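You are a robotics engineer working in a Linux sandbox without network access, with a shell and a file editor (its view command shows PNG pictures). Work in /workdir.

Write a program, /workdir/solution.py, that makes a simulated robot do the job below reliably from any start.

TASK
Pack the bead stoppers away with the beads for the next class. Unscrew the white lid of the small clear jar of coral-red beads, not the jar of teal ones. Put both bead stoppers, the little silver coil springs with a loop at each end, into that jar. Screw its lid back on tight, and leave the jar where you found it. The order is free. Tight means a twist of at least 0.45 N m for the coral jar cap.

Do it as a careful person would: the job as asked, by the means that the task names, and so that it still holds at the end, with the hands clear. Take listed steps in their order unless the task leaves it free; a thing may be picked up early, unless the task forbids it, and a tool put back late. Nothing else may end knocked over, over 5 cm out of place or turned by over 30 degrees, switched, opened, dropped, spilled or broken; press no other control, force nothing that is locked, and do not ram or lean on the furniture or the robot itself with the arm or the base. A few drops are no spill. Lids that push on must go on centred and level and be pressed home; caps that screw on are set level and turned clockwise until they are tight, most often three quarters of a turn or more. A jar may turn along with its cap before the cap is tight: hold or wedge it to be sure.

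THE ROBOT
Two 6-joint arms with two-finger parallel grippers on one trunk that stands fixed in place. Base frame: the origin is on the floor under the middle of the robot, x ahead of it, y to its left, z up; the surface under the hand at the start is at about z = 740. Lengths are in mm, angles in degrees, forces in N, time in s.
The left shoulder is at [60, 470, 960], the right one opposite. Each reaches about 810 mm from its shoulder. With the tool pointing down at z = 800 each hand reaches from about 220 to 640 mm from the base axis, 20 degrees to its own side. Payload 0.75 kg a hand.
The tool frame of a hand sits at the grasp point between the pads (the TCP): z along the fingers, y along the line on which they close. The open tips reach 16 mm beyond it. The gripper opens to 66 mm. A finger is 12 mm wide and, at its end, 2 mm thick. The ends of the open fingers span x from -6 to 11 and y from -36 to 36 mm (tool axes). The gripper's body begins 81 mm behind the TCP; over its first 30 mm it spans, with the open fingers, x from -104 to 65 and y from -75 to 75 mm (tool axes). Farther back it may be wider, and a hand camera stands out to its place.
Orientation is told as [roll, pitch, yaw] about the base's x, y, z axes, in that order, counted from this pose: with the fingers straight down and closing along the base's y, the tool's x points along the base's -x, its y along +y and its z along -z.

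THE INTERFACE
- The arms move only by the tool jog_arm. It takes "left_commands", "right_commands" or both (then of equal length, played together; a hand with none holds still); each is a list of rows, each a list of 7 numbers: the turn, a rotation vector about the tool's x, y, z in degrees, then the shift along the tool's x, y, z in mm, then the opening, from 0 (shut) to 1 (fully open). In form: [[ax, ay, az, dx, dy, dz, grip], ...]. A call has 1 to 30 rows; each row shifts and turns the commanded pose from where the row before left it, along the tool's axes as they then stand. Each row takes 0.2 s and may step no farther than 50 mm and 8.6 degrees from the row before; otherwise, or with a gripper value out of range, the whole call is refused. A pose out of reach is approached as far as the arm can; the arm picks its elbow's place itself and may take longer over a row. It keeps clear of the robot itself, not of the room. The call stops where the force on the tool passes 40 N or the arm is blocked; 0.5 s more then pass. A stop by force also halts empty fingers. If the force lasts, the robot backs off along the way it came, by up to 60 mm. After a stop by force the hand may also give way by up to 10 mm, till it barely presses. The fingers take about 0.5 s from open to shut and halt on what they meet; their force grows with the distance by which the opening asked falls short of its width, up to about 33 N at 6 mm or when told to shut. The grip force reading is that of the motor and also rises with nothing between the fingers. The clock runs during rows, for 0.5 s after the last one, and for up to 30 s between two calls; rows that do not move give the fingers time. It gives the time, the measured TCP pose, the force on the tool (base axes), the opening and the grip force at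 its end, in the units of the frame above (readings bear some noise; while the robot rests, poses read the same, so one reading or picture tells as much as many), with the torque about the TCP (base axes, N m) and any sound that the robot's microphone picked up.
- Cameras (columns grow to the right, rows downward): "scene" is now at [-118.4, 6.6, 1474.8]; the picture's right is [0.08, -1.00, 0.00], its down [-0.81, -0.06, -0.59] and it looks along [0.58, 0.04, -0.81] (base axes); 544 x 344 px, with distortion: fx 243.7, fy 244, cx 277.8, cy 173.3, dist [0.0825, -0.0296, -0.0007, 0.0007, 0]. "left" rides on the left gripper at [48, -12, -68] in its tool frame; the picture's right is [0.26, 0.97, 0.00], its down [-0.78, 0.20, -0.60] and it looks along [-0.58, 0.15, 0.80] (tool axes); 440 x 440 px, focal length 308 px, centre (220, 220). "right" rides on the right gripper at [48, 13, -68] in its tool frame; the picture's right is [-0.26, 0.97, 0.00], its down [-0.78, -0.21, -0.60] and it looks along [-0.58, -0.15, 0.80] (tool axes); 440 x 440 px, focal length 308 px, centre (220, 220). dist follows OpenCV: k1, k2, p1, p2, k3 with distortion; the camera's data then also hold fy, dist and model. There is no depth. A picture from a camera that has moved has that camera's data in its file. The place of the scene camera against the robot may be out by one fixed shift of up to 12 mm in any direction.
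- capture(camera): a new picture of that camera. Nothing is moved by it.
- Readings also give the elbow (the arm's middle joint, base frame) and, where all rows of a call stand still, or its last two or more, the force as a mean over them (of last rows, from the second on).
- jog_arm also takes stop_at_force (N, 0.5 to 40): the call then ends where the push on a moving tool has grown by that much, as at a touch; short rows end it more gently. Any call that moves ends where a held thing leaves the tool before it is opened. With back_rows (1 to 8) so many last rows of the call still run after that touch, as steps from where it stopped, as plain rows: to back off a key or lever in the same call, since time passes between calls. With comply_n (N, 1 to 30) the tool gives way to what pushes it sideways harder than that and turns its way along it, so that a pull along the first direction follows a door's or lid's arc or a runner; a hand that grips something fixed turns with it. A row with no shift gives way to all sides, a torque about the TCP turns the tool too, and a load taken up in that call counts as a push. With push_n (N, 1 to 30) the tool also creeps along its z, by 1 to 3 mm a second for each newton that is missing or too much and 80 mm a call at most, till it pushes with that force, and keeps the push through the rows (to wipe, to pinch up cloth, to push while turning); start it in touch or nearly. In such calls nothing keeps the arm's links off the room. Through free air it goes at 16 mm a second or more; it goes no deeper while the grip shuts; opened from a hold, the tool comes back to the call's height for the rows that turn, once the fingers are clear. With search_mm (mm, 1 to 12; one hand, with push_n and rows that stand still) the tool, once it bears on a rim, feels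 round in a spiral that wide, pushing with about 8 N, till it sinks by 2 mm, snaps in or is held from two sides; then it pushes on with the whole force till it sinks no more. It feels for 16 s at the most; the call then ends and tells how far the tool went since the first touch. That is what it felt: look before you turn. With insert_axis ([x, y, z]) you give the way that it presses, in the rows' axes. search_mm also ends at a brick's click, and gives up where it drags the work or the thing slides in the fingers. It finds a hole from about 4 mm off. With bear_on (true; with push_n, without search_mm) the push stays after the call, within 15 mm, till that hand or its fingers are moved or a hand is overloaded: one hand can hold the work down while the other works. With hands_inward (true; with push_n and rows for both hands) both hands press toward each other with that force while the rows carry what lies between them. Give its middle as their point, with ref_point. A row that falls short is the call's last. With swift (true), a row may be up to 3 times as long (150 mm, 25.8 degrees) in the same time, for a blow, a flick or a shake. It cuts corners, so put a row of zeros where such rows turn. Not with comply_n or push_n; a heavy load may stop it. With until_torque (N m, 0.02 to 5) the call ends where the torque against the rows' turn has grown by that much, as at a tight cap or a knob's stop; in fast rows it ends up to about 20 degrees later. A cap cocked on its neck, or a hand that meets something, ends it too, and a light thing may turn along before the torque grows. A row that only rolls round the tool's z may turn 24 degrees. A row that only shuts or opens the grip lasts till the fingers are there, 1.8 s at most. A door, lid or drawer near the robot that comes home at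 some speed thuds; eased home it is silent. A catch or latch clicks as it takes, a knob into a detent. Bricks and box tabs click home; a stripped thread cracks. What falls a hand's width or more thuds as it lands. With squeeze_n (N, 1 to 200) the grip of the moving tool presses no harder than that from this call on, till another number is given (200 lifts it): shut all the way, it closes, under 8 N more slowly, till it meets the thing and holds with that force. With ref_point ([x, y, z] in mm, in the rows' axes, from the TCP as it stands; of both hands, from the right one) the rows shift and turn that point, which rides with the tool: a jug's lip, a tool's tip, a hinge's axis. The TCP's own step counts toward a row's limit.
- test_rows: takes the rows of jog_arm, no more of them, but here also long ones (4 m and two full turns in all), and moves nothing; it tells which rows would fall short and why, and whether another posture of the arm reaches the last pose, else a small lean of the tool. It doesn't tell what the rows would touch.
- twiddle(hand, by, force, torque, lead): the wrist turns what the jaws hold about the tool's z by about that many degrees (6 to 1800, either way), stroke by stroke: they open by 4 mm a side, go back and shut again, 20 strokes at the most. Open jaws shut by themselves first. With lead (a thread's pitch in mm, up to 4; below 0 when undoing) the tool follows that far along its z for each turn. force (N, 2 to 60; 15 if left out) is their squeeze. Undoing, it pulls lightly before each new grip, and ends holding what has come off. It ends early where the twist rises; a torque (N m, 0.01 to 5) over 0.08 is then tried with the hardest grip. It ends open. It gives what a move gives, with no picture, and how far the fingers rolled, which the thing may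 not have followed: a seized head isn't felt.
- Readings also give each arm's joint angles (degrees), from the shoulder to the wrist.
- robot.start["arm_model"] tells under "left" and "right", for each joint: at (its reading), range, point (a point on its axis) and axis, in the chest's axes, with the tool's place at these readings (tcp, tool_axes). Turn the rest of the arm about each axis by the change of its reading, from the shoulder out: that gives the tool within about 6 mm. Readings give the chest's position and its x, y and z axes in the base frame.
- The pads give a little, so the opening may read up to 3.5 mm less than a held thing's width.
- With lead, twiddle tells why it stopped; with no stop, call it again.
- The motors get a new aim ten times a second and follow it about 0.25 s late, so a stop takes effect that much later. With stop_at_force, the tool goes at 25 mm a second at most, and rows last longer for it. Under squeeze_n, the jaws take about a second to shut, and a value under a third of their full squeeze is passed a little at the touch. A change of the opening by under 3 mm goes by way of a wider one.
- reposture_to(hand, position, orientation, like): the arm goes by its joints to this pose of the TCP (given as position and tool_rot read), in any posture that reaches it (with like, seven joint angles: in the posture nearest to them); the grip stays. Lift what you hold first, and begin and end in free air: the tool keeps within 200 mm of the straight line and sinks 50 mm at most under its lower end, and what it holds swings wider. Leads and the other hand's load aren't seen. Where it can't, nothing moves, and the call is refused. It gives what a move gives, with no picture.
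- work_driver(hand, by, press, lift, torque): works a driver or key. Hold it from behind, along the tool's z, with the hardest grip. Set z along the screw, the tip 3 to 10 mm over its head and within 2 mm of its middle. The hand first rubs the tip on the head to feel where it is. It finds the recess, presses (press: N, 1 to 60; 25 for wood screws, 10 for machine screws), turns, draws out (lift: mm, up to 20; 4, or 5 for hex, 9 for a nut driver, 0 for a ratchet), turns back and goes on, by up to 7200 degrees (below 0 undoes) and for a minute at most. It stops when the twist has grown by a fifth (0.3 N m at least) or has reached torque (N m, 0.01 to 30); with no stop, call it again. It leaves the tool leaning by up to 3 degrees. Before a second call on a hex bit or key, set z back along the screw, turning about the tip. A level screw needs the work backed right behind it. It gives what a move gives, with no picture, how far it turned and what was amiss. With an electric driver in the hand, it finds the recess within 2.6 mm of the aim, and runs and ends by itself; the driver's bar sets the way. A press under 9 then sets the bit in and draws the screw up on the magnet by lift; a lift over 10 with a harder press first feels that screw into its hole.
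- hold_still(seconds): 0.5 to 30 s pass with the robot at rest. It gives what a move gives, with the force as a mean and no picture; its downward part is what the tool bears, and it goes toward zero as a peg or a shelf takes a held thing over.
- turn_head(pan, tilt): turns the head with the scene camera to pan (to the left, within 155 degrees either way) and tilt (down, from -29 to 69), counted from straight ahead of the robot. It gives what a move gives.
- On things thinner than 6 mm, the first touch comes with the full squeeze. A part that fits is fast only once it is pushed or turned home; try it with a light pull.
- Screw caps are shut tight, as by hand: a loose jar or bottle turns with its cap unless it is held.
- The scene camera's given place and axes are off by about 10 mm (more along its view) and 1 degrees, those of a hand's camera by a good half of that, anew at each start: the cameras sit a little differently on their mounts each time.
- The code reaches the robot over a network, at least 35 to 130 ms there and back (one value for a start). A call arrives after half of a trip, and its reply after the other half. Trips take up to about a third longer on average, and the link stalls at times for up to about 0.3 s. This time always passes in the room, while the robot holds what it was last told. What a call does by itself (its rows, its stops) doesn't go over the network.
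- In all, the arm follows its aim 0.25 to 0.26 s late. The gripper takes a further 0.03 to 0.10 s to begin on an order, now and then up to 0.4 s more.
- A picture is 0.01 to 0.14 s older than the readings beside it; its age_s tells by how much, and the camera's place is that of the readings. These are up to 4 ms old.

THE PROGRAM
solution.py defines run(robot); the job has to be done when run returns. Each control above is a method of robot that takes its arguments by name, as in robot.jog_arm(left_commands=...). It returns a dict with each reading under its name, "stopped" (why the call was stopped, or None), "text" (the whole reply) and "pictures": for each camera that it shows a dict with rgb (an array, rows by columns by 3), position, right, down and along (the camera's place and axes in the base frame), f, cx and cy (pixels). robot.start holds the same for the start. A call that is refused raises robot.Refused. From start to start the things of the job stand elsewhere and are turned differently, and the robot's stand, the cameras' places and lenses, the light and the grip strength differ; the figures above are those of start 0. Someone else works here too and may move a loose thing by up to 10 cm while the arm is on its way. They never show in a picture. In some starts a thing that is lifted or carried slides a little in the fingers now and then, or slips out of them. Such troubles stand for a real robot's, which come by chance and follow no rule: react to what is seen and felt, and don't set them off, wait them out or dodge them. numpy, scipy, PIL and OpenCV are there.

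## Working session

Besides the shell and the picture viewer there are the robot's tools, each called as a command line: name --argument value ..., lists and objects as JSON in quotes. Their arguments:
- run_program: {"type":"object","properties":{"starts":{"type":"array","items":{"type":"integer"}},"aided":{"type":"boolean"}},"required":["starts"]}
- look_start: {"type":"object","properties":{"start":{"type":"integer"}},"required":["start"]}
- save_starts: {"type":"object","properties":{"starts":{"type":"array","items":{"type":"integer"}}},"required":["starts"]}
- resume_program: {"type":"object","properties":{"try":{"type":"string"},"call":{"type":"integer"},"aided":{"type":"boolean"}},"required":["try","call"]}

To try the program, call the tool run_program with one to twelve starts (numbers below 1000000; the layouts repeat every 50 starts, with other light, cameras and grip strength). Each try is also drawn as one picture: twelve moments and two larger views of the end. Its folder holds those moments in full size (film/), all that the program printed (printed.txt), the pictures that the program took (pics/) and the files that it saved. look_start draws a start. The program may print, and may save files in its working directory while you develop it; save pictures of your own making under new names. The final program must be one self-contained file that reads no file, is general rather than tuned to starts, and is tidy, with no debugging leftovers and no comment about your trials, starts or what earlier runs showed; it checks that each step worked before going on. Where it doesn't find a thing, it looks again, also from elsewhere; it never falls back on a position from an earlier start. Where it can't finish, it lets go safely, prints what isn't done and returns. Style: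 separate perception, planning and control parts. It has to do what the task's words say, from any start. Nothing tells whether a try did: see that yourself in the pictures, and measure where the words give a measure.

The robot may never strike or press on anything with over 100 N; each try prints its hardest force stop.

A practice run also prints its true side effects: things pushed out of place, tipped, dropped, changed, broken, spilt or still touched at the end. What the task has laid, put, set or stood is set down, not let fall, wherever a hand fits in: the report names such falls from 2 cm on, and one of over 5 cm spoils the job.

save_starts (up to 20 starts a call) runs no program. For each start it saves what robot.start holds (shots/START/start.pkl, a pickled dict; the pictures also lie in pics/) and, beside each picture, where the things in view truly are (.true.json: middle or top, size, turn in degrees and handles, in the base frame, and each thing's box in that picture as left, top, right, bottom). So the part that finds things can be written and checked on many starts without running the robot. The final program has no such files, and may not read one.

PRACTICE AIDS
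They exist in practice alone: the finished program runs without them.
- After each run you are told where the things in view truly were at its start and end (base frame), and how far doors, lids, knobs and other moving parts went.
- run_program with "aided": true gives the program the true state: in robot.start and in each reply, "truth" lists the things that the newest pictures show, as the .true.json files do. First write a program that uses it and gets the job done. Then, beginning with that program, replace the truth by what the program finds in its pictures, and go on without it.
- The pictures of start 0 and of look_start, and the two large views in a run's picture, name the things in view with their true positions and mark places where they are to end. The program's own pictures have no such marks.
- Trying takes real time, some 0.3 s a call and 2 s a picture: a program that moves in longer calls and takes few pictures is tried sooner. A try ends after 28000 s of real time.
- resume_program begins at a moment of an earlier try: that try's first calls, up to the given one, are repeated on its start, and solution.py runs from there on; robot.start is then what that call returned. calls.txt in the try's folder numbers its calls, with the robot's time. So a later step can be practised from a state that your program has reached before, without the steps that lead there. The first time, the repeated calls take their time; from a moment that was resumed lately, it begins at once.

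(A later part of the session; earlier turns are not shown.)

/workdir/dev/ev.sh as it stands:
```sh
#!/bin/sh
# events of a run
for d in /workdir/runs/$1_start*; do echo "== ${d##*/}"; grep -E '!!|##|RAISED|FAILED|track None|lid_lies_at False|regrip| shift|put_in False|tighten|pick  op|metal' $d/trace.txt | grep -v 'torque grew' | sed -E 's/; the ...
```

run_program --starts '[24,25,26,27,28,29,30,31,32,34,36,37]' --aided true

```text
start 24: the program ran to its end; ended at 258 s after 165 calls; force stops 0; side effects: none; picture: runs/018_start24/film.png
truly, at the start (base frame, mm): coral bead jar middle [350.0, -200.0, 836.0], turned -90.0 degrees; spring bead stopper middle [350.0, 87.0, 745.0], turned 55.0 degrees; spring bead stopper middle [387.0, 14.0, 745.0], turned -6.0 degrees; coral jar cap middle [350.0, -200.0, 869.0], turned -90.0 degrees; acrylic block middle [350.0, -200.0, 770.0], turned -90.0 degrees; silver band ring middle [500.0, 0.0, 742.0], turned -90.0 degrees; silver signet ring middle [500.0, -40.0, 744.0], turned -90.0 degrees; repair dish middle [540.0, 110.0, 752.0], turned -90.0 degrees; silver bangle middle [570.0, -20.0, 743.0], turned -90.0 degrees; round resin pendant middle [530.0, -160.0, 742.0], turned -90.0 degrees
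truly, at the end (base frame, mm): coral bead jar middle [349.0, -200.0, 836.0], turned -91.0 degrees; spring bead stopper middle [350.0, -203.0, 835.0], turned 105.0 degrees; spring bead stopper middle [337.0, -207.0, 834.0], turned -69.0 degrees; coral jar cap middle [349.0, -200.0, 869.0], turned -11.0 degrees; acrylic block middle [350.0, -200.0, 770.0], turned -90.0 degrees; oval resin pendant middle [530.0, -220.0, 742.0], turned -90.0 degrees; round resin pendant middle [530.0, -160.0, 742.0], turned -90.0 degrees; silver bangle middle [570.0, -20.0, 743.0], turned -90.0 degrees; repair dish middle [540.0, 110.0, 752.0], turned -90.0 degrees; hand mirror middle [585.0, -365.0, 746.0], turned 0.0 degrees; bead dish middle [515.0, 260.0, 757.0], turned -90.0 degrees
truly, parts that move: cleaner start key slides from 0 (shut) to 2 (open) mm: -0 at the start, -0 to -0 on the way, -0 at the end; lamp timer key slides from 0 (shut) to 2 (open) mm: -0 at the start, -0 to -0 on the way, -0 at the end; lamp tray slides from 0 (shut) to 100 (open) mm: 0 at the start, 0 to 0 on the way, 0 at the end; bead scale tare button slides from 0 (shut) to 2 (open) mm: -0 at the start, -0 to -0 on the way, -0 at the end; turntable key slides from 0 (shut) to 2 (open) mm: -0 at the start, -0 to -0 on the way, -0 at the end; turntable plate turns from 0 (shut) to 360 (open) degrees: -0 at the start, -0 to -0 on the way, -0 at the end; cleaner lid turns from 0 (shut) to 100 (open) degrees: -0 at the start, -0 to -0 on the way, -0 at the end
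Both stoppers are in the jar and its lid is tight.

start 25: the program ran to its end; ended at 319 s after 193 calls; force stops 0; side effects: none; picture: runs/018_start25/film.png
truly, at the start (base frame, mm): coral bead jar middle [400.0, -200.0, 836.0], turned -90.0 degrees; spring bead stopper middle [385.0, 59.0, 745.0], turned 47.0 degrees; spring bead stopper middle [477.0, 103.0, 745.0], turned -97.0 degrees; coral jar cap middle [400.0, -200.0, 869.0], turned -90.0 degrees; acrylic block middle [400.0, -200.0, 770.0], turned -90.0 degrees; silver band ring middle [550.0, 0.0, 742.0], turned -90.0 degrees; silver signet ring middle [550.0, -40.0, 744.0], turned -90.0 degrees; repair dish middle [590.0, 110.0, 752.0], turned -90.0 degrees; oval resin pendant middle [580.0, -220.0, 742.0], turned -90.0 degrees
truly, at the end (base frame, mm): coral bead jar middle [401.0, -201.0, 836.0], turned -90.0 degrees; spring bead stopper middle [405.0, -204.0, 840.0], turned 136.0 degrees; spring bead stopper middle [390.0, -211.0, 833.0], turned -63.0 degrees; coral jar cap middle [401.0, -201.0, 869.0], turned -24.0 degrees; acrylic block middle [400.0, -200.0, 770.0], turned -90.0 degrees; oval resin pendant middle [580.0, -220.0, 742.0], turned -90.0 degrees; round resin pendant middle [580.0, -160.0, 742.0], turned -90.0 degrees; tool drawer middle [454.0, 42.0, 637.0], slid to 0.0 (shut 0.0, open 340.0); silver bangle middle [620.0, -20.0, 743.0], turned -90.0 degrees; repair dish middle [590.0, 110.0, 752.0], turned -90.0 degrees; hand mirror middle [635.0, -365.0, 746.0], turned 0.0 degrees; packing drawer middle [454.0, -487.0, 637.0], slid to 0.0 (shut 0.0, open 340.0); bead dish middle [565.0, 260.0, 757.0], turned -90.0 degrees
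truly, parts that move: tool drawer slides from 0 (shut) to 340 (open) mm: 0 at the start, 0 to 0 on the way, 0 at the end; cleaner start key slides from 0 (shut) to 2 (open) mm: -0 at the start, -0 to -0 on the way, -0 at the end; packing drawer slides from 0 (shut) to 340 (open) mm: 0 at the start, 0 to 0 on the way, 0 at the end; lamp timer key slides from 0 (shut) to 2 (open) mm: -0 at the start, -0 to -0 on the way, -0 at the end; lamp tray slides from 0 (shut) to 100 (open) mm: 0 at the start, 0 to 0 on the way, 0 at the end; turntable key slides from 0 (shut) to 2 (open) mm: -0 at the start, -0 to -0 on the way, -0 at the end; turntable plate turns from 0 (shut) to 360 (open) degrees: -0 at the start, -0 to -0 on the way, -0 at the end; cleaner lid turns from 0 (shut) to 100 (open) degrees: -0 at the start, -0 to -0 on the way, -0 at the end
Both stoppers are in the jar and its lid is tight.

start 26: the program ran to its end; ended at 314 s after 192 calls; force stops 1, the hardest at 40 N; side effects: none; picture: runs/018_start26/film.png
truly, at the start (base frame, mm): coral bead jar middle [450.0, -150.0, 836.0], turned -90.0 degrees; spring bead stopper middle [419.0, 115.0, 745.0], turned -73.0 degrees; spring bead stopper middle [507.0, 89.0, 745.0], turned -159.0 degrees; coral jar cap middle [450.0, -150.0, 869.0], turned -90.0 degrees; acrylic block middle [450.0, -150.0, 770.0], turned -90.0 degrees; oval resin pendant middle [630.0, -170.0, 742.0], turned -90.0 degrees; round resin pendant middle [630.0, -110.0, 742.0], turned -90.0 degrees; silver signet ring middle [600.0, 10.0, 744.0], turned -90.0 degrees; silver band ring middle [600.0, 50.0, 742.0], turned -90.0 degrees
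truly, at the end (base frame, mm): coral bead jar middle [447.0, -148.0, 836.0], turned -85.0 degrees; spring bead stopper middle [446.0, -153.0, 834.0], turned -62.0 degrees; spring bead stopper middle [462.0, -143.0, 837.0], turned 109.0 degrees; coral jar cap middle [447.0, -148.0, 869.0], turned -23.0 degrees; acrylic block middle [450.0, -150.0, 770.0], turned -90.0 degrees; oval resin pendant middle [630.0, -170.0, 742.0], turned -90.0 degrees; round resin pendant middle [630.0, -110.0, 742.0], turned -90.0 degrees; tool drawer middle [504.0, 92.0, 637.0], slid to 0.0 (shut 0.0, open 340.0); silver bangle middle [670.0, 30.0, 743.0], turned -90.0 degrees; repair dish middle [640.0, 160.0, 752.0], turned -90.0 degrees; hand mirror middle [685.0, -315.0, 746.0], turned 0.0 degrees; packing drawer middle [504.0, -437.0, 637.0], slid to 0.0 (shut 0.0, open 340.0)
truly, parts that move: packing drawer slides from 0 (shut) to 340 (open) mm: 0 at the start, 0 to 0 on the way, 0 at the end; tool drawer slides from 0 (shut) to 340 (open) mm: 0 at the start, 0 to 0 on the way, 0 at the end; bead scale tare button slides from 0 (shut) to 2 (open) mm: -0 at the start, -0 to -0 on the way, -0 at the end; lamp timer key slides from 0 (shut) to 2 (open) mm: -0 at the start, -0 to -0 on the way, -0 at the end; lamp tray slides from 0 (shut) to 100 (open) mm: 0 at the start, 0 to 0 on the way, 0 at the end; cleaner start key slides from 0 (shut) to 2 (open) mm: -0 at the start, -0 to -0 on the way, -0 at the end; turntable plate turns from 0 (shut) to 360 (open) degrees: -0 at the start, -0 to -0 on the way, -0 at the end; turntable key slides from 0 (shut) to 2 (open) mm: -0 at the start, -0 to -0 on the way, -0 at the end
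Both stoppers are in the jar and its lid is tight.

start 27: the program ran to its end; ended at 243 s after 149 calls; force stops 0; side effects: none; picture: runs/018_start27/film.png
truly, at the start (base frame, mm): coral bead jar middle [400.0, -150.0, 836.0], turned -90.0 degrees; spring bead stopper middle [356.0, 112.0, 745.0], turned -72.0 degrees; spring bead stopper middle [421.0, 162.0, 745.0], turned -56.0 degrees; coral jar cap middle [400.0, -150.0, 869.0], turned -90.0 degrees; acrylic block middle [400.0, -150.0, 770.0], turned -90.0 degrees; oval resin pendant middle [580.0, -170.0, 742.0], turned -90.0 degrees; round resin pendant middle [580.0, -110.0, 742.0], turned -90.0 degrees; hand mirror middle [635.0, -315.0, 746.0], turned 0.0 degrees; silver band ring middle [550.0, 50.0, 742.0], turned -90.0 degrees; silver signet ring middle [550.0, 10.0, 744.0], turned -90.0 degrees; repair dish middle [590.0, 160.0, 752.0], turned -90.0 degrees
truly, at the end (base frame, mm): coral bead jar middle [401.0, -149.0, 836.0], turned -89.0 degrees; spring bead stopper middle [407.0, -143.0, 837.0], turned -46.0 degrees; spring bead stopper middle [400.0, -153.0, 834.0], turned -63.0 degrees; coral jar cap middle [401.0, -149.0, 869.0], turned -21.0 degrees; acrylic block middle [400.0, -150.0, 770.0], turned -90.0 degrees; oval resin pendant middle [580.0, -170.0, 742.0], turned -90.0 degrees; round resin pendant middle [580.0, -110.0, 742.0], turned -90.0 degrees; tool drawer middle [454.0, 92.0, 637.0], slid to 0.0 (shut 0.0, open 340.0); silver bangle middle [620.0, 30.0, 743.0], turned -90.0 degrees; repair dish middle [590.0, 160.0, 752.0], turned -90.0 degrees; hand mirror middle [635.0, -315.0, 746.0], turned 0.0 degrees; packing drawer middle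 [454.0, -437.0, 637.0], slid to 0.0 (shut 0.0, open 340.0); bead dish middle [565.0, 310.0, 757.0], turned -90.0 degrees
truly, parts that move: packing drawer slides from 0 (shut) to 340 (open) mm: 0 at the start, 0 to 0 on the way, 0 at the end; turntable key slides from 0 (shut) to 2 (open) mm: -0 at the start, -0 to -0 on the way, -0 at the end; tool drawer slides from 0 (shut) to 340 (open) mm: 0 at the start, 0 to 0 on the way, 0 at the end; bead scale tare button slides from 0 (shut) to 2 (open) mm: -0 at the start, -0 to -0 on the way, -0 at the end; lamp timer key slides from 0 (shut) to 2 (open) mm: -0 at the start, -0 to -0 on the way, -0 at the end; lamp tray slides from 0 (shut) to 100 (open) mm: 0 at the start, 0 to 0 on the way, 0 at the end; cleaner start key slides from 0 (shut) to 2 (open) mm: -0 at the start, -0 to -0 on the way, -0 at the end; turntable plate turns from 0 (shut) to 360 (open) degrees: -0 at the start, -0 to -0 on the way, -0 at the end
Both stoppers are in the jar and its lid is tight.

start 28: the program ran to its end; ended at 267 s after 161 calls; force stops 1, the hardest at 40 N; side effects: none; picture: runs/018_start28/film.png
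truly, at the start (base frame, mm): coral bead jar middle [400.0, -100.0, 836.0], turned -90.0 degrees; spring bead stopper middle [393.0, 174.0, 745.0], turned -174.0 degrees; spring bead stopper middle [483.0, 105.0, 745.0], turned -108.0 degrees; coral jar cap middle [400.0, -100.0, 869.0], turned -90.0 degrees; acrylic block middle [400.0, -100.0, 770.0], turned -90.0 degrees; oval resin pendant middle [580.0, -120.0, 742.0], turned -90.0 degrees; round resin pendant middle [580.0, -60.0, 742.0], turned -90.0 degrees; silver band ring middle [550.0, 100.0, 742.0], turned -90.0 degrees; silver signet ring middle [550.0, 60.0, 744.0], turned -90.0 degrees
truly, at the end (base frame, mm): coral bead jar middle [397.0, -103.0, 836.0], turned -83.0 degrees; spring bead stopper middle [400.0, -106.0, 836.0], turned 113.0 degrees; spring bead stopper middle [387.0, -110.0, 834.0], turned -63.0 degrees; coral jar cap middle [397.0, -103.0, 869.0], turned -24.0 degrees; acrylic block middle [400.0, -100.0, 770.0], turned -90.0 degrees; oval resin pendant middle [580.0, -120.0, 742.0], turned -90.0 degrees; round resin pendant middle [580.0, -60.0, 742.0], turned -90.0 degrees; tool drawer middle [454.0, 142.0, 637.0], slid to 0.0 (shut 0.0, open 340.0); silver bangle middle [620.0, 80.0, 743.0], turned -90.0 degrees; repair dish middle [590.0, 210.0, 752.0], turned -90.0 degrees; hand mirror middle [635.0, -265.0, 746.0], turned 0.0 degrees; packing drawer middle [454.0, -387.0, 637.0], slid to 0.0 (shut 0.0, open 340.0)
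truly, parts that move: packing drawer slides from 0 (shut) to 340 (open) mm: 0 at the start, 0 to 0 on the way, 0 at the end; turntable key slides from 0 (shut) to 2 (open) mm: -0 at the start, -0 to -0 on the way, -0 at the end; tool drawer slides from 0 (shut) to 340 (open) mm: 0 at the start, 0 to 0 on the way, 0 at the end; bead scale tare button slides from 0 (shut) to 2 (open) mm: -0 at the start, -0 to -0 on the way, -0 at the end; 10 dollar key slides from 0 (shut) to 2 (open) mm: -0 at the start, -0 to -0 on the way, -0 at the end; lamp timer key slides from 0 (shut) to 2 (open) mm: -0 at the start, -0 to -0 on the way, -0 at the end; lamp tray slides from 0 (shut) to 100 (open) mm: 0 at the start, 0 to 0 on the way, 0 at the end; cleaner start key slides from 0 (shut) to 2 (open) mm: -0 at the start, -0 to -0 on the way, -0 at the end
Both stoppers are in the jar and its lid is tight.

start 29: the program ran to its end; ended at 261 s after 155 calls; force stops 0; side effects: none; picture: runs/018_start29/film.png
truly, at the start (base frame, mm): coral bead jar middle [350.0, -100.0, 836.0], turned -90.0 degrees; spring bead stopper middle [314.0, 205.0, 745.0], turned -73.0 degrees; spring bead stopper middle [451.0, 145.0, 745.0], turned -53.0 degrees; coral jar cap middle [350.0, -100.0, 869.0], turned -90.0 degrees; acrylic block middle [350.0, -100.0, 770.0], turned -90.0 degrees; silver band ring middle [500.0, 100.0, 742.0], turned -90.0 degrees; silver signet ring middle [500.0, 60.0, 744.0], turned -90.0 degrees; repair dish middle [540.0, 210.0, 752.0], turned -90.0 degrees; silver bangle middle [570.0, 80.0, 743.0], turned -90.0 degrees; round resin pendant middle [530.0, -60.0, 742.0], turned -90.0 degrees; oval resin pendant middle [530.0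, -120.0, 742.0], turned -90.0 degrees; bead dish middle [515.0, 360.0, 757.0], turned -90.0 degrees; cleaner start key middle [664.0, 144.0, 783.0], slid to -0.0 (shut 0.0, open 2.0)
truly, at the end (base frame, mm): coral bead jar middle [353.0, -100.0, 836.0], turned -91.0 degrees; spring bead stopper middle [339.0, -100.0, 836.0], turned -145.0 degrees; spring bead stopper middle [353.0, -104.0, 837.0], turned -113.0 degrees; coral jar cap middle [353.0, -100.0, 869.0], turned -24.0 degrees; acrylic block middle [350.0, -100.0, 770.0], turned -90.0 degrees; oval resin pendant middle [530.0, -120.0, 742.0], turned -90.0 degrees; round resin pendant middle [530.0, -60.0, 742.0], turned -90.0 degrees; silver bangle middle [570.0, 80.0, 743.0], turned -90.0 degrees; repair dish middle [540.0, 210.0, 752.0], turned -90.0 degrees; hand mirror middle [585.0, -265.0, 746.0], turned 0.0 degrees
truly, parts that move: cleaner start key slides from 0 (shut) to 2 (open) mm: -0 at the start, -0 to -0 on the way, -0 at the end; bead scale tare button slides from 0 (shut) to 2 (open) mm: -0 at the start, -0 to -0 on the way, -0 at the end; turntable key slides from 0 (shut) to 2 (open) mm: -0 at the start, -0 to -0 on the way, -0 at the end; 10 dollar key slides from 0 (shut) to 2 (open) mm: -0 at the start, -0 to -0 on the way, -0 at the end; lamp timer key slides from 0 (shut) to 2 (open) mm: -0 at the start, -0 to -0 on the way, -0 at the end; lamp tray slides from 0 (shut) to 100 (open) mm: 0 at the start, 0 to 0 on the way, 0 at the end; turntable plate turns from 0 (shut) to 360 (open) degrees: -0 at the start, -0 to -0 on the way, -0 at the end; 25 dollar key slides from 0 (shut) to 2 (open) mm: -0 at the start, -0 to -0 on the way, -0 at the end
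Both stoppers are in the jar and its lid is tight.

start 30: the program ran to its end; ended at 148 s after 78 calls; force stops 2, the hardest at 40 N; side effects: none; picture: runs/018_start30/film.png
truly, at the start (base frame, mm): coral bead jar middle [350.0, -150.0, 836.0], turned -90.0 degrees; spring bead stopper middle [309.0, 151.0, 745.0], turned -4.0 degrees; spring bead stopper middle [398.0, 64.0, 745.0], turned -116.0 degrees; coral jar cap middle [350.0, -150.0, 869.0], turned -90.0 degrees; acrylic block middle [350.0, -150.0, 770.0], turned -90.0 degrees; silver band ring middle [500.0, 50.0, 742.0], turned -90.0 degrees; silver signet ring middle [500.0, 10.0, 744.0], turned -90.0 degrees; repair dish middle [540.0, 160.0, 752.0], turned -90.0 degrees; silver bangle middle [570.0, 30.0, 743.0], turned -90.0 degrees; bead dish middle [515.0, 310.0, 757.0], turned -90.0 degrees
truly, at the end (base frame, mm): coral bead jar middle [354.0, -148.0, 836.0], turned -89.0 degrees; spring bead stopper middle [398.0, 64.0, 745.0], turned -116.0 degrees; coral jar cap middle [242.0, -270.0, 746.0], turned 72.0 degrees; acrylic block middle [350.0, -150.0, 770.0], turned -90.0 degrees; oval resin pendant middle [530.0, -170.0, 742.0], turned -90.0 degrees; silver band ring middle [500.0, 50.0, 742.0], turned -90.0 degrees; silver signet ring middle [500.0, 10.0, 744.0], turned -90.0 degrees; round resin pendant middle [530.0, -110.0, 742.0], turned -90.0 degrees; repair dish middle [540.0, 160.0, 752.0], turned -90.0 degrees; bead dish middle [515.0, 310.0, 757.0], turned -90.0 degrees; silver bangle middle [570.0, 30.0, 743.0], turned -90.0 degrees; hand mirror middle [585.0, -315.0, 746.0], turned 0.0 degrees
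truly, parts that move: turntable key slides from 0 (shut) to 2 (open) mm: -0 at the start, -0 to -0 on the way, -0 at the end; cleaner start key slides from 0 (shut) to 2 (open) mm: -0 at the start, -0 to -0 on the way, -0 at the end; bead scale tare button slides from 0 (shut) to 2 (open) mm: -0 at the start, -0 to -0 on the way, -0 at the end; lamp timer key slides from 0 (shut) to 2 (open) mm: -0 at the start, -0 to -0 on the way, -0 at the end; lamp tray slides from 0 (shut) to 100 (open) mm: 0 at the start, 0 to 0 on the way, 0 at the end; turntable plate turns from 0 (shut) to 360 (open) degrees: -0 at the start, -0 to -0 on the way, -0 at the end
Stopped: the left arm is blocked.
Not done: the lid is off; 2 of 2 stoppers were not seen to go into the jar.

start 31: the program ran to its end; ended at 293 s after 182 calls; force stops 0; side effects: none; picture: runs/018_start31/film.png
truly, at the start (base frame, mm): coral bead jar middle [450.0, -150.0, 836.0], turned -90.0 degrees; spring bead stopper middle [454.0, 67.0, 745.0], turned -89.0 degrees; spring bead stopper middle [481.0, 126.0, 745.0], turned 91.0 degrees; coral jar cap middle [450.0, -150.0, 869.0], turned -90.0 degrees; acrylic block middle [450.0, -150.0, 770.0], turned -90.0 degrees
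truly, at the end (base frame, mm): coral bead jar middle [450.0, -149.0, 836.0], turned -81.0 degrees; spring bead stopper middle [450.0, -155.0, 839.0], turned -62.0 degrees; spring bead stopper middle [464.0, -141.0, 839.0], turned 131.0 degrees; coral jar cap middle [450.0, -149.0, 869.0], turned -18.0 degrees; acrylic block middle [450.0, -150.0, 770.0], turned -90.0 degrees; silver signet ring middle [600.0, 10.0, 744.0], turned -90.0 degrees; oval resin pendant middle [630.0, -170.0, 742.0], turned -90.0 degrees; round resin pendant middle [630.0, -110.0, 742.0], turned -90.0 degrees; tool drawer middle [504.0, 92.0, 637.0], slid to 0.0 (shut 0.0, open 340.0); silver bangle middle [670.0, 30.0, 743.0], turned -90.0 degrees; repair dish middle [640.0, 160.0, 752.0], turned -90.0 degrees; hand mirror middle [685.0, -315.0, 746.0], turned 0.0 degrees; packing drawer middle [504.0, -437.0, 637.0], slid to 0.0 (shut 0.0, open 340.0); bead dish middle [615.0, 310.0, 757.0], turned -90.0 degrees
truly, parts that move: tool drawer slides from 0 (shut) to 340 (open) mm: 0 at the start, 0 to 0 on the way, 0 at the end; bead scale tare button slides from 0 (shut) to 2 (open) mm: -0 at the start, -0 to -0 on the way, -0 at the end; cleaner start key slides from 0 (shut) to 2 (open) mm: -0 at the start, -0 to -0 on the way, -0 at the end; packing drawer slides from 0 (shut) to 340 (open) mm: 0 at the start, 0 to 0 on the way, 0 at the end; lamp timer key slides from 0 (shut) to 2 (open) mm: -0 at the start, -0 to -0 on the way, -0 at the end; lamp tray slides from 0 (shut) to 100 (open) mm: 0 at the start, 0 to 0 on the way, 0 at the end; turntable key slides from 0 (shut) to 2 (open) mm: -0 at the start, -0 to -0 on the way, -0 at the end; cleaner lid turns from 0 (shut) to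 100 (open) degrees: -0 at the start, -0 to -0 on the way, -0 at the end
Both stoppers are in the jar and its lid is tight.

start 32: the program ran to its end; ended at 312 s after 183 calls; force stops 1, the hardest at 40 N; side effects: none; picture: runs/018_start32/film.png
truly, at the start (base frame, mm): coral bead jar middle [400.0, -100.0, 836.0], turned -90.0 degrees; spring bead stopper middle [319.0, 183.0, 745.0], turned 102.0 degrees; spring bead stopper middle [462.0, 218.0, 745.0], turned 153.0 degrees; coral jar cap middle [400.0, -100.0, 869.0], turned -90.0 degrees; acrylic block middle [400.0, -100.0, 770.0], turned -90.0 degrees; silver band ring middle [550.0, 100.0, 742.0], turned -90.0 degrees; silver signet ring middle [550.0, 60.0, 744.0], turned -90.0 degrees; repair dish middle [590.0, 210.0, 752.0], turned -90.0 degrees; round resin pendant middle [580.0, -60.0, 742.0], turned -90.0 degrees; oval resin pendant middle [580.0, -120.0, 742.0], turned -90.0 degrees; bead dish middle [565.0, 360.0, 757.0], turned -90.0 degrees; tool drawer middle [454.0, 142.0, 637.0], slid to 0.0 (shut 0.0, open 340.0); silver bangle middle [620.0, 80.0, 743.0], turned -90.0 degrees
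truly, at the end (base frame, mm): coral bead jar middle [400.0, -102.0, 836.0], turned -85.0 degrees; spring bead stopper middle [398.0, -92.0, 841.0], turned 161.0 degrees; spring bead stopper middle [404.0, -104.0, 835.0], turned 125.0 degrees; coral jar cap middle [400.0, -102.0, 870.0], turned -20.0 degrees; acrylic block middle [400.0, -100.0, 770.0], turned -90.0 degrees; silver signet ring middle [550.0, 60.0, 744.0], turned -90.0 degrees; oval resin pendant middle [580.0, -120.0, 742.0], turned -90.0 degrees; round resin pendant middle [580.0, -60.0, 742.0], turned -90.0 degrees; silver band ring middle [550.0, 100.0, 742.0], turned -90.0 degrees; tool drawer middle [454.0, 142.0, 637.0], slid to 0.0 (shut 0.0, open 340.0); silver bangle middle [620.0, 80.0, 743.0], turned -90.0 degrees; repair dish middle [590.0, 210.0, 752.0], turned -90.0 degrees; hand mirror middle [635.0, -265.0, 746.0], turned 0.0 degrees; cleaner start key middle [714.0, 144.0, 783.0], slid to -0.0 (shut 0.0, open 2.0); packing drawer middle [454.0, -387.0, 637.0], slid to 0.0 (shut 0.0, open 340.0)
truly, parts that move: tool drawer slides from 0 (shut) to 340 (open) mm: 0 at the start, 0 to 0 on the way, 0 at the end; turntable key slides from 0 (shut) to 2 (open) mm: -0 at the start, -0 to -0 on the way, -0 at the end; packing drawer slides from 0 (shut) to 340 (open) mm: 0 at the start, 0 to 0 on the way, 0 at the end; bead scale tare button slides from 0 (shut) to 2 (open) mm: -0 at the start, -0 to -0 on the way, -0 at the end; cleaner start key slides from 0 (shut) to 2 (open) mm: -0 at the start, -0 to -0 on the way, -0 at the end; lamp timer key slides from 0 (shut) to 2 (open) mm: -0 at the start, -0 to -0 on the way, -0 at the end; lamp tray slides from 0 (shut) to 100 (open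) mm: 0 at the start, 0 to 0 on the way, 0 at the end; turntable plate turns from 0 (shut) to 360 (open) degrees: -0 at the start, -0 to -0 on the way, -0 at the end
Both stoppers are in the jar and its lid is tight.

start 34: the program ran to its end; ended at 263 s after 149 calls; force stops 0; side effects: none; picture: runs/018_start34/film.png
truly, at the start (base frame, mm): coral bead jar middle [350.0, -150.0, 836.0], turned -90.0 degrees; spring bead stopper middle [353.0, 66.0, 745.0], turned 167.0 degrees; spring bead stopper middle [434.0, 151.0, 745.0], turned 15.0 degrees; coral jar cap middle [350.0, -150.0, 869.0], turned -90.0 degrees; acrylic block middle [350.0, -150.0, 770.0], turned -90.0 degrees; silver band ring middle [500.0, 50.0, 742.0], turned -90.0 degrees; silver signet ring middle [500.0, 10.0, 744.0], turned -90.0 degrees; repair dish middle [540.0, 160.0, 752.0], turned -90.0 degrees; silver bangle middle [570.0, 30.0, 743.0], turned -90.0 degrees; round resin pendant middle [530.0, -110.0, 742.0], turned -90.0 degrees; bead dish middle [515.0, 310.0, 757.0], turned -90.0 degrees
truly, at the end (base frame, mm): coral bead jar middle [352.0, -151.0, 836.0], turned -90.0 degrees; spring bead stopper middle [356.0, -147.0, 836.0], turned 123.0 degrees; spring bead stopper middle [351.0, -155.0, 835.0], turned -65.0 degrees; coral jar cap middle [352.0, -151.0, 869.0], turned -26.0 degrees; acrylic block middle [350.0, -150.0, 770.0], turned -90.0 degrees; oval resin pendant middle [530.0, -170.0, 742.0], turned -90.0 degrees; round resin pendant middle [530.0, -110.0, 742.0], turned -90.0 degrees; silver bangle middle [570.0, 30.0, 743.0], turned -90.0 degrees; repair dish middle [540.0, 160.0, 752.0], turned -90.0 degrees; hand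 mirror middle [585.0, -315.0, 746.0], turned 0.0 degrees; bead dish middle [515.0, 310.0, 757.0], turned -90.0 degrees
truly, parts that move: cleaner start key slides from 0 (shut) to 2 (open) mm: -0 at the start, -0 to -0 on the way, -0 at the end; bead scale tare button slides from 0 (shut) to 2 (open) mm: -0 at the start, -0 to -0 on the way, -0 at the end; lamp timer key slides from 0 (shut) to 2 (open) mm: -0 at the start, -0 to -0 on the way, -0 at the end; lamp tray slides from 0 (shut) to 100 (open) mm: 0 at the start, 0 to 0 on the way, 0 at the end; turntable key slides from 0 (shut) to 2 (open) mm: -0 at the start, -0 to -0 on the way, -0 at the end; turntable plate turns from 0 (shut) to 360 (open) degrees: -0 at the start, -0 to -0 on the way, -0 at the end
Both stoppers are in the jar and its lid is tight.

start 36: the program ran to its end; ended at 340 s after 209 calls; force stops 0; side effects: none; picture: runs/018_start36/film.png
truly, at the start (base frame, mm): coral bead jar middle [450.0, -200.0, 836.0], turned -90.0 degrees; spring bead stopper middle [430.0, 132.0, 745.0], turned 74.0 degrees; spring bead stopper middle [525.0, 48.0, 745.0], turned 164.0 degrees; coral jar cap middle [450.0, -200.0, 869.0], turned -90.0 degrees; acrylic block middle [450.0, -200.0, 770.0], turned -90.0 degrees; oval resin pendant middle [630.0, -220.0, 742.0], turned -90.0 degrees; round resin pendant middle [630.0, -160.0, 742.0], turned -90.0 degrees
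truly, at the end (base frame, mm): coral bead jar middle [451.0, -200.0, 836.0], turned -85.0 degrees; spring bead stopper middle [456.0, -203.0, 839.0], turned 132.0 degrees; spring bead stopper middle [448.0, -198.0, 844.0], turned 120.0 degrees; coral jar cap middle [451.0, -200.0, 869.0], turned -25.0 degrees; acrylic block middle [450.0, -200.0, 770.0], turned -90.0 degrees; silver signet ring middle [600.0, -40.0, 744.0], turned -90.0 degrees; oval resin pendant middle [630.0, -220.0, 742.0], turned -90.0 degrees; silver band ring middle [600.0, 0.0, 742.0], turned -90.0 degrees; round resin pendant middle [630.0, -160.0, 742.0], turned -90.0 degrees; tool drawer middle [504.0, 42.0, 637.0], slid to 0.0 (shut 0.0, open 340.0); silver bangle middle [670.0, -20.0, 743.0], turned -90.0 degrees; repair dish middle [640.0, 110.0, 752.0], turned -90.0 degrees; hand mirror middle [685.0, -365.0, 746.0], turned 0.0 degrees; cleaner start key middle [764.0, 44.0, 783.0], slid to -0.0 (shut 0.0, open 2.0); lamp timer key middle [860.0, -210.0, 826.0], slid to -0.0 (shut 0.0, open 2.0); packing drawer middle [504.0, -487.0, 637.0], slid to 0.0 (shut 0.0, open 340.0)
truly, parts that move: packing drawer slides from 0 (shut) to 340 (open) mm: 0 at the start, 0 to 0 on the way, 0 at the end; tool drawer slides from 0 (shut) to 340 (open) mm: 0 at the start, 0 to 0 on the way, 0 at the end; cleaner start key slides from 0 (shut) to 2 (open) mm: -0 at the start, -0 to -0 on the way, -0 at the end; lamp timer key slides from 0 (shut) to 2 (open) mm: -0 at the start, -0 to -0 on the way, -0 at the end; lamp tray slides from 0 (shut) to 100 (open) mm: 0 at the start, 0 to 0 on the way, 0 at the end; turntable key slides from 0 (shut) to 2 (open) mm: -0 at the start, -0 to -0 on the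 way, -0 at the end; turntable plate turns from 0 (shut) to 360 (open) degrees: -0 at the start, -0 to -0 on the way, -0 at the end; cleaner lid turns from 0 (shut) to 100 (open) degrees: -0 at the start, -0 to -0 on the way, -0 at the end
Both stoppers are in the jar and its lid is tight.

start 37: the program ran to its end; ended at 313 s after 188 calls; force stops 1, the hardest at 40 N; side effects: none; picture: runs/018_start37/film.png
truly, at the start (base frame, mm): coral bead jar middle [450.0, -150.0, 836.0], turned -90.0 degrees; spring bead stopper middle [451.0, 30.0, 745.0], turned -173.0 degrees; spring bead stopper middle [537.0, 106.0, 745.0], turned 83.0 degrees; coral jar cap middle [450.0, -150.0, 869.0], turned -90.0 degrees; acrylic block middle [450.0, -150.0, 770.0], turned -90.0 degrees; oval resin pendant middle [630.0, -170.0, 742.0], turned -90.0 degrees; round resin pendant middle [630.0, -110.0, 742.0], turned -90.0 degrees
truly, at the end (base frame, mm): coral bead jar middle [452.0, -150.0, 836.0], turned -84.0 degrees; spring bead stopper middle [448.0, -143.0, 841.0], turned 113.0 degrees; spring bead stopper middle [454.0, -153.0, 836.0], turned 110.0 degrees; coral jar cap middle [452.0, -150.0, 869.0], turned -25.0 degrees; acrylic block middle [450.0, -150.0, 770.0], turned -90.0 degrees; oval resin pendant middle [630.0, -170.0, 742.0], turned -90.0 degrees; round resin pendant middle [630.0, -110.0, 742.0], turned -90.0 degrees; tool drawer middle [504.0, 92.0, 637.0], slid to 0.0 (shut 0.0, open 340.0); silver bangle middle [670.0, 30.0, 743.0], turned -90.0 degrees; repair dish middle [640.0, 160.0, 752.0], turned -90.0 degrees; hand mirror middle [685.0, -315.0, 746.0], turned 0.0 degrees; packing drawer middle [504.0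, -437.0, 637.0], slid to 0.0 (shut 0.0, open 340.0); bead dish middle [615.0, 310.0, 757.0], turned -90.0 degrees
truly, parts that move: packing drawer slides from 0 (shut) to 340 (open) mm: 0 at the start, 0 to 0 on the way, 0 at the end; tool drawer slides from 0 (shut) to 340 (open) mm: 0 at the start, 0 to 0 on the way, 0 at the end; bead scale tare button slides from 0 (shut) to 2 (open) mm: -0 at the start, -0 to -0 on the way, -0 at the end; lamp timer key slides from 0 (shut) to 2 (open) mm: -0 at the start, -0 to -0 on the way, -0 at the end; lamp tray slides from 0 (shut) to 100 (open) mm: 0 at the start, 0 to 0 on the way, 0 at the end; cleaner start key slides from 0 (shut) to 2 (open) mm: -0 at the start, -0 to -0 on the way, -0 at the end; turntable plate turns from 0 (shut) to 360 (open) degrees: -0 at the start, -0 to -0 on the way, -0 at the end; turntable key slides from 0 (shut) to 2 (open) mm: -0 at the start, -0 to -0 on the way, -0 at the end
Both stoppers are in the jar and its lid is tight.
```

```bash
cd /workdir; dev/ev.sh 018 230; echo; tail -45 runs/018_start30/trace.txt | cut -c1-260
```

```text
== 018_start24
   ## right opening 58.8 -> 57.3 at 86.4 pos [452.6, -419.5, 914.2]
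245 tighten 0.66 v34  
metal 16 107 232
== 018_start25
   track None None v25
181 pick  v25  ead jar[400, -202, 836]y-90t0 jar cap[492, -424, 908]y-160t2 stopper[403, 114, 745]y-126t0
306 tighten 0.69 v37  
metal 91 257 408
== 018_start26
   ## left opening 53.2 -> 52.0 at 91.3 pos [462.2, -130.7, 830.6]
   track None None v25
175 pick  v25  ead jar[447, -149, 836]y-84t0 jar cap[555, -370, 908]y-153t1 stopper[458, 69, 745]y-148t0
   l settle<1.4 n4 miss[ 0.3 -1.   4.6] q[55.9 53.5] FAILED
   !! left 209.2 stopped in row 1 (left hand): the force on the tool passed its limit at 40 N (the readings F[-10.1, 8.9, 1.1] T[-0.17, -0.28, -0.06] q[43.9 57.9 53.7  2.8 69.4 78.7]
   ## left opening 17.6 -> 14.3 at 211.2 pos [459.1, 75.7, 785.4]
300 tighten 0.60 v37  
metal 42 312 453
== 018_start27
230 tighten 0.60 v33  
metal 33 271 497
== 018_start28
   ## left opening 53.6 -> 52.0 at 79.9 pos [381.3, -104.8, 831.8]
   !! left 180.5 stopped in row 1 (left hand): the force on the tool passed its limit at 40 N (the readings F[-3.0, 3.6, 0.0] T[-0.19, -0.01, -0.01] q[ 41.8  55.3  59.6  -2.7  63.9 -67.9]
254 tighten 0.61 v34  
metal 66 302 479
== 018_start29
   ## left opening 52.2 -> 51.6 at 80.2 pos [370.1, -77.9, 828.0]
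246 tighten 0.63 v34  
metal 32 243 433
== 018_start30
   !! right 70.5 stopped in row 5 (right hand): the force on the tool passed its limit at 40 N (the reading F[3.7, 3.9, 3.5] T[-0.07, -0.12, -0.06] q[ 48.4  21.8  93.6  -2.5  65.2 165. ]
   !! right 73.3 stopped in row 3 (right hand): the force on the tool passed its limit at 40 N (the reading F[-2.0, -3.9, -8.5] T[0.36, -0.16, -0.05] q[ 48.1  23.4  93.7  -2.4  65.5 164.5]
   r settle<1.2 n6 miss[ 1.1 -0.8 -3.2] q[23.4 93.7] FAILED
   !! left 110.0 left hand out of reach, approached as far as the arm can F[-3.2, 17.2, 2.2] T[-0.41, -0.06, -0.08] q[65.9 33.2 91.7 -0.7 -1.1  2.6]
   !! left 110.9 left hand out of reach, approached as far as the arm can F[-3.7, 15.2, 2.1] T[-0.42, -0.05, -0.04] q[65.9 33.3 91.6 -0.6 -1.1  2.5]
111 inspect RAISED the left arm is blocked v15 ead jar[354, -148, 836]y-89t0 jar cap[484, -357, 906]y-154t3
metal
== 018_start31
   ## left opening 53.2 -> 52.1 at 82.5 pos [426.3, -158.3, 835.1]
   track None None v19
123 pick  v19  ead jar[449, -150, 836]y-81t0 jar cap[556, -376, 907]y-151t1 stopper[454, 67, 745]y-89t0 stopper[543, 78, 745]y107t0
280 tighten 0.64 v37  
metal 76 368 561
== 018_start32
   ## left opening 53.0 -> 52.2 at 84.8 pos [394.0, -92.6, 836.6]
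   track None None v19
124 pick  v19  ead jar[398, -98, 836]y-83t0 jar cap[534, -311, 903]y-155t2 stopper[388, 168, 745]y134t0
   !! left 187.7 stopped in row 1 (left hand): the force on the tool passed its limit at 40 N (the readings F[-2.2, 3.5, 0.0] T[-0.27, -0.26, -0.03] q[ 48.4  29.2 112.6  -1.1  37.3 -31.5]
238 lid_lies_at False v35  
274 tighten 0.60 v37  
305 shift  v41  
metal 18 109 228
== 018_start34
249 tighten 0.65 v33  
metal 5 179 279
== 018_start36
42 shift  v6  
   ## left opening 52.8 -> 51.9 at 118.0 pos [431.0, -179.0, 831.3]
   l settle<1.5 n4 miss[ 0.9 -1.1  4. ] q[58. 52.] FAILED
307 tighten 0.63 v38  
333 shift  v42  
metal 141 479 664
== 018_start37
   ## left opening 53.1 -> 52.3 at 97.6 pos [444.8, -144.0, 834.8]
   track None None v21
140 pick  v21  ead jar[451, -151, 836]y-83t0 jar cap[553, -377, 908]y-157t2 stopper[480, 128, 745]y72t0
   !! left 167.3 stopped in row 1 (left hand): the force on the tool passed its limit at 40 N (the readings F[-1.7, 0.3, 0.4] T[-0.12, -0.34, -0.05] q[ 39.6  52.9  64.5  -0.8  62.  -68.3]
   l settle<2.0 n4 miss[ 1.1  0.7 -6.8] q[55.6 44.6] FAILED
300 tighten 0.66 v40  
metal 64 224 344

0 note st[318.  145.  744.7] h0 s0.19 st[406.   61.  744.7] h240 s0.12 op 66.2/65.9 v0  
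10 find lid[ 348.5 -153.6  870.3] ax[-0.  0.] s0.97 op 66.2/65.9 v1  
   l settle<4 n1 miss[-0.9  2.  -3.2] q[ 44.4 106.5] 
   l settle<8 n1 miss[-0.9 -0.5  1.5] q[ 44.5 104.7] 
20 see_lid lid[ 337.8 -156.8  873.7] ax[ 1.7 -0.4] s0.97 op 66.2/65.9 v3  
20 go_beside lid[ 337.1 -156.6  875.2] ax[ 0. -0.] s0.97 op 66.2/65.9 v3  
   l settle<3 n1 miss[ 0.6  0.3 -0.9] q[37.  61.4] 
31 see_lid lid[ 344.1 -154.6  872.6] ax[ 1.1 -0.4] s0.97 op 66.2/65.9 v5  
33 see_lid lid[ 345.8 -154.9  874.2] ax[-0.2 -0.1] s0.98 op 66.2/65.9 v6  
36 mark_mouth  op 66.2/65.9 v6  
   l settle<4 n1 miss[ 0.4 -0.5 -0.3] q[ 42.9 106.7] 
   l settle<8 n0 miss[-1.7  5.2  2.7] q[ 42.9 106.7] 
43 see_lid lid[ 336.8 -156.4  874.5] ax[ 0.  -0.1] s0.98 op 66.2/65.9 v8  
43 go_beside lid[ 336.8 -156.4  874.6] ax[ 0. -0.] s0.98 op 66.2/65.9 v8  
   l settle<2.0 n1 miss[ 0.  -0.2 -1.3] q[50.2 91.6] 
46 see_lid lid[ 338.6 -156.4  875.7] ax[-0.2 -0. ] s0.94 op 66.2/65.9 v9  
   l settle<1.5 n3 miss[1.1 0.6 0.4] q[53.5 84.3] 
51 see_lid lid[ 339.  -156.1  876. ] ax[0.2 0. ] s0.89 op 66.2/65.9 v10  
   l settle<1.3 n0 miss[1.  0.3 0.1] q[53.5 84.3] 
53 clasp  op 52.2/65.9 v10  
53 see_lid lid[ 339.7 -155.6  876. ] ax[-0.1  0.1] s0.90 op 52.2/65.9 v11  
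53 hold_closed  op 52.2/65.9 v11  ead jar[351, -150, 836]y-90t0 jar cap[351, -150, 869]y-90t0 stopper[309, 151, 745]y-4t0
58 see_lid lid[ 356.8 -155.   868.9] ax[-2.8  2.2] s0.94 op 52.2/65.9 v12  
   r settle<2.0 n1 miss[-0.3  0.7 -0.4] q[19.7 94.2] 
63 see_lid lid[ 352.7 -152.5  869.5] ax[2.8 0.8] s0.97 op 52.2/65.9 v13  
   !! right 70.5 stopped in row 5 (right hand): the force on the tool passed its limit at 40 N (the reading F[3.7, 3.9, 3.5] T[-0.07, -0.12, -0.06] q[ 48.4  21.8  93.6  -2.5  65.2 165. ]
   !! right 73.3 stopped in row 3 (right hand): the force on the tool passed its limit at 40 N (the reading F[-2.0, -3.9, -8.5] T[0.36, -0.16, -0.05] q[ 48.1  23.4  93.7  -2.4  65.5 164.5]
   r settle<1.2 n6 miss[ 1.1 -0.8 -3.2] q[23.4 93.7] FAILED
73 see_lid lid[ 356.8 -150.7  869.4] ax[3.1 1.1] s0.94 op 52.3/65.9 v14  
   r settle<1.2 n6 miss[ 0.2 -1.4 -0.7] q[23.9 92.4] 
84 grip_lid lid[ 356.8 -150.7  869.4] ax[3.1 1.1] s0.94 op 51.9/58.8 v14  
84 take_hold  op 51.9/58.8 v14  
96 lid_over_seat lid[ 344.1 -153.6  889.1] ax[1.5 0.8] s0.00 lid[ 344.5 -153.4  892.2] ax[1.3 0.7] s0.92 op 52.1/58.8 v15  ead jar[354, -148, 837]y-89t2 jar cap[356, -147, 886]y-121t2
96 unscrew  op 52.1/58.8 v15  
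107 open  op 65.9/58.8 v15  
   !! left 110.0 left hand out of reach, approached as far as the arm can F[-3.2, 17.2, 2.2] T[-0.41, -0.06, -0.08] q[65.9 33.2 91.7 -0.7 -1.1  2.6]
   !! left 110.9 left hand out of reach, approached as far as the arm can F[-3.7, 15.2, 2.1] T[-0.42, -0.05, -0.04] q[65.9 33.3 91.6 -0.6 -1.1  2.5]
111 inspect RAISED the left arm is blocked v15 ead jar[354, -148, 836]y-89t0 jar cap[484, -357, 906]y-154t3
   r settle<4 n2 miss[ 0.4 -0.2  1.4] q[ 11.1 138.2] 
144 lay_down [ 243.1 -273.2  744.7] op 65.9/66.2 v16  
148 wind_down  op 65.9/66.2 v16  
```

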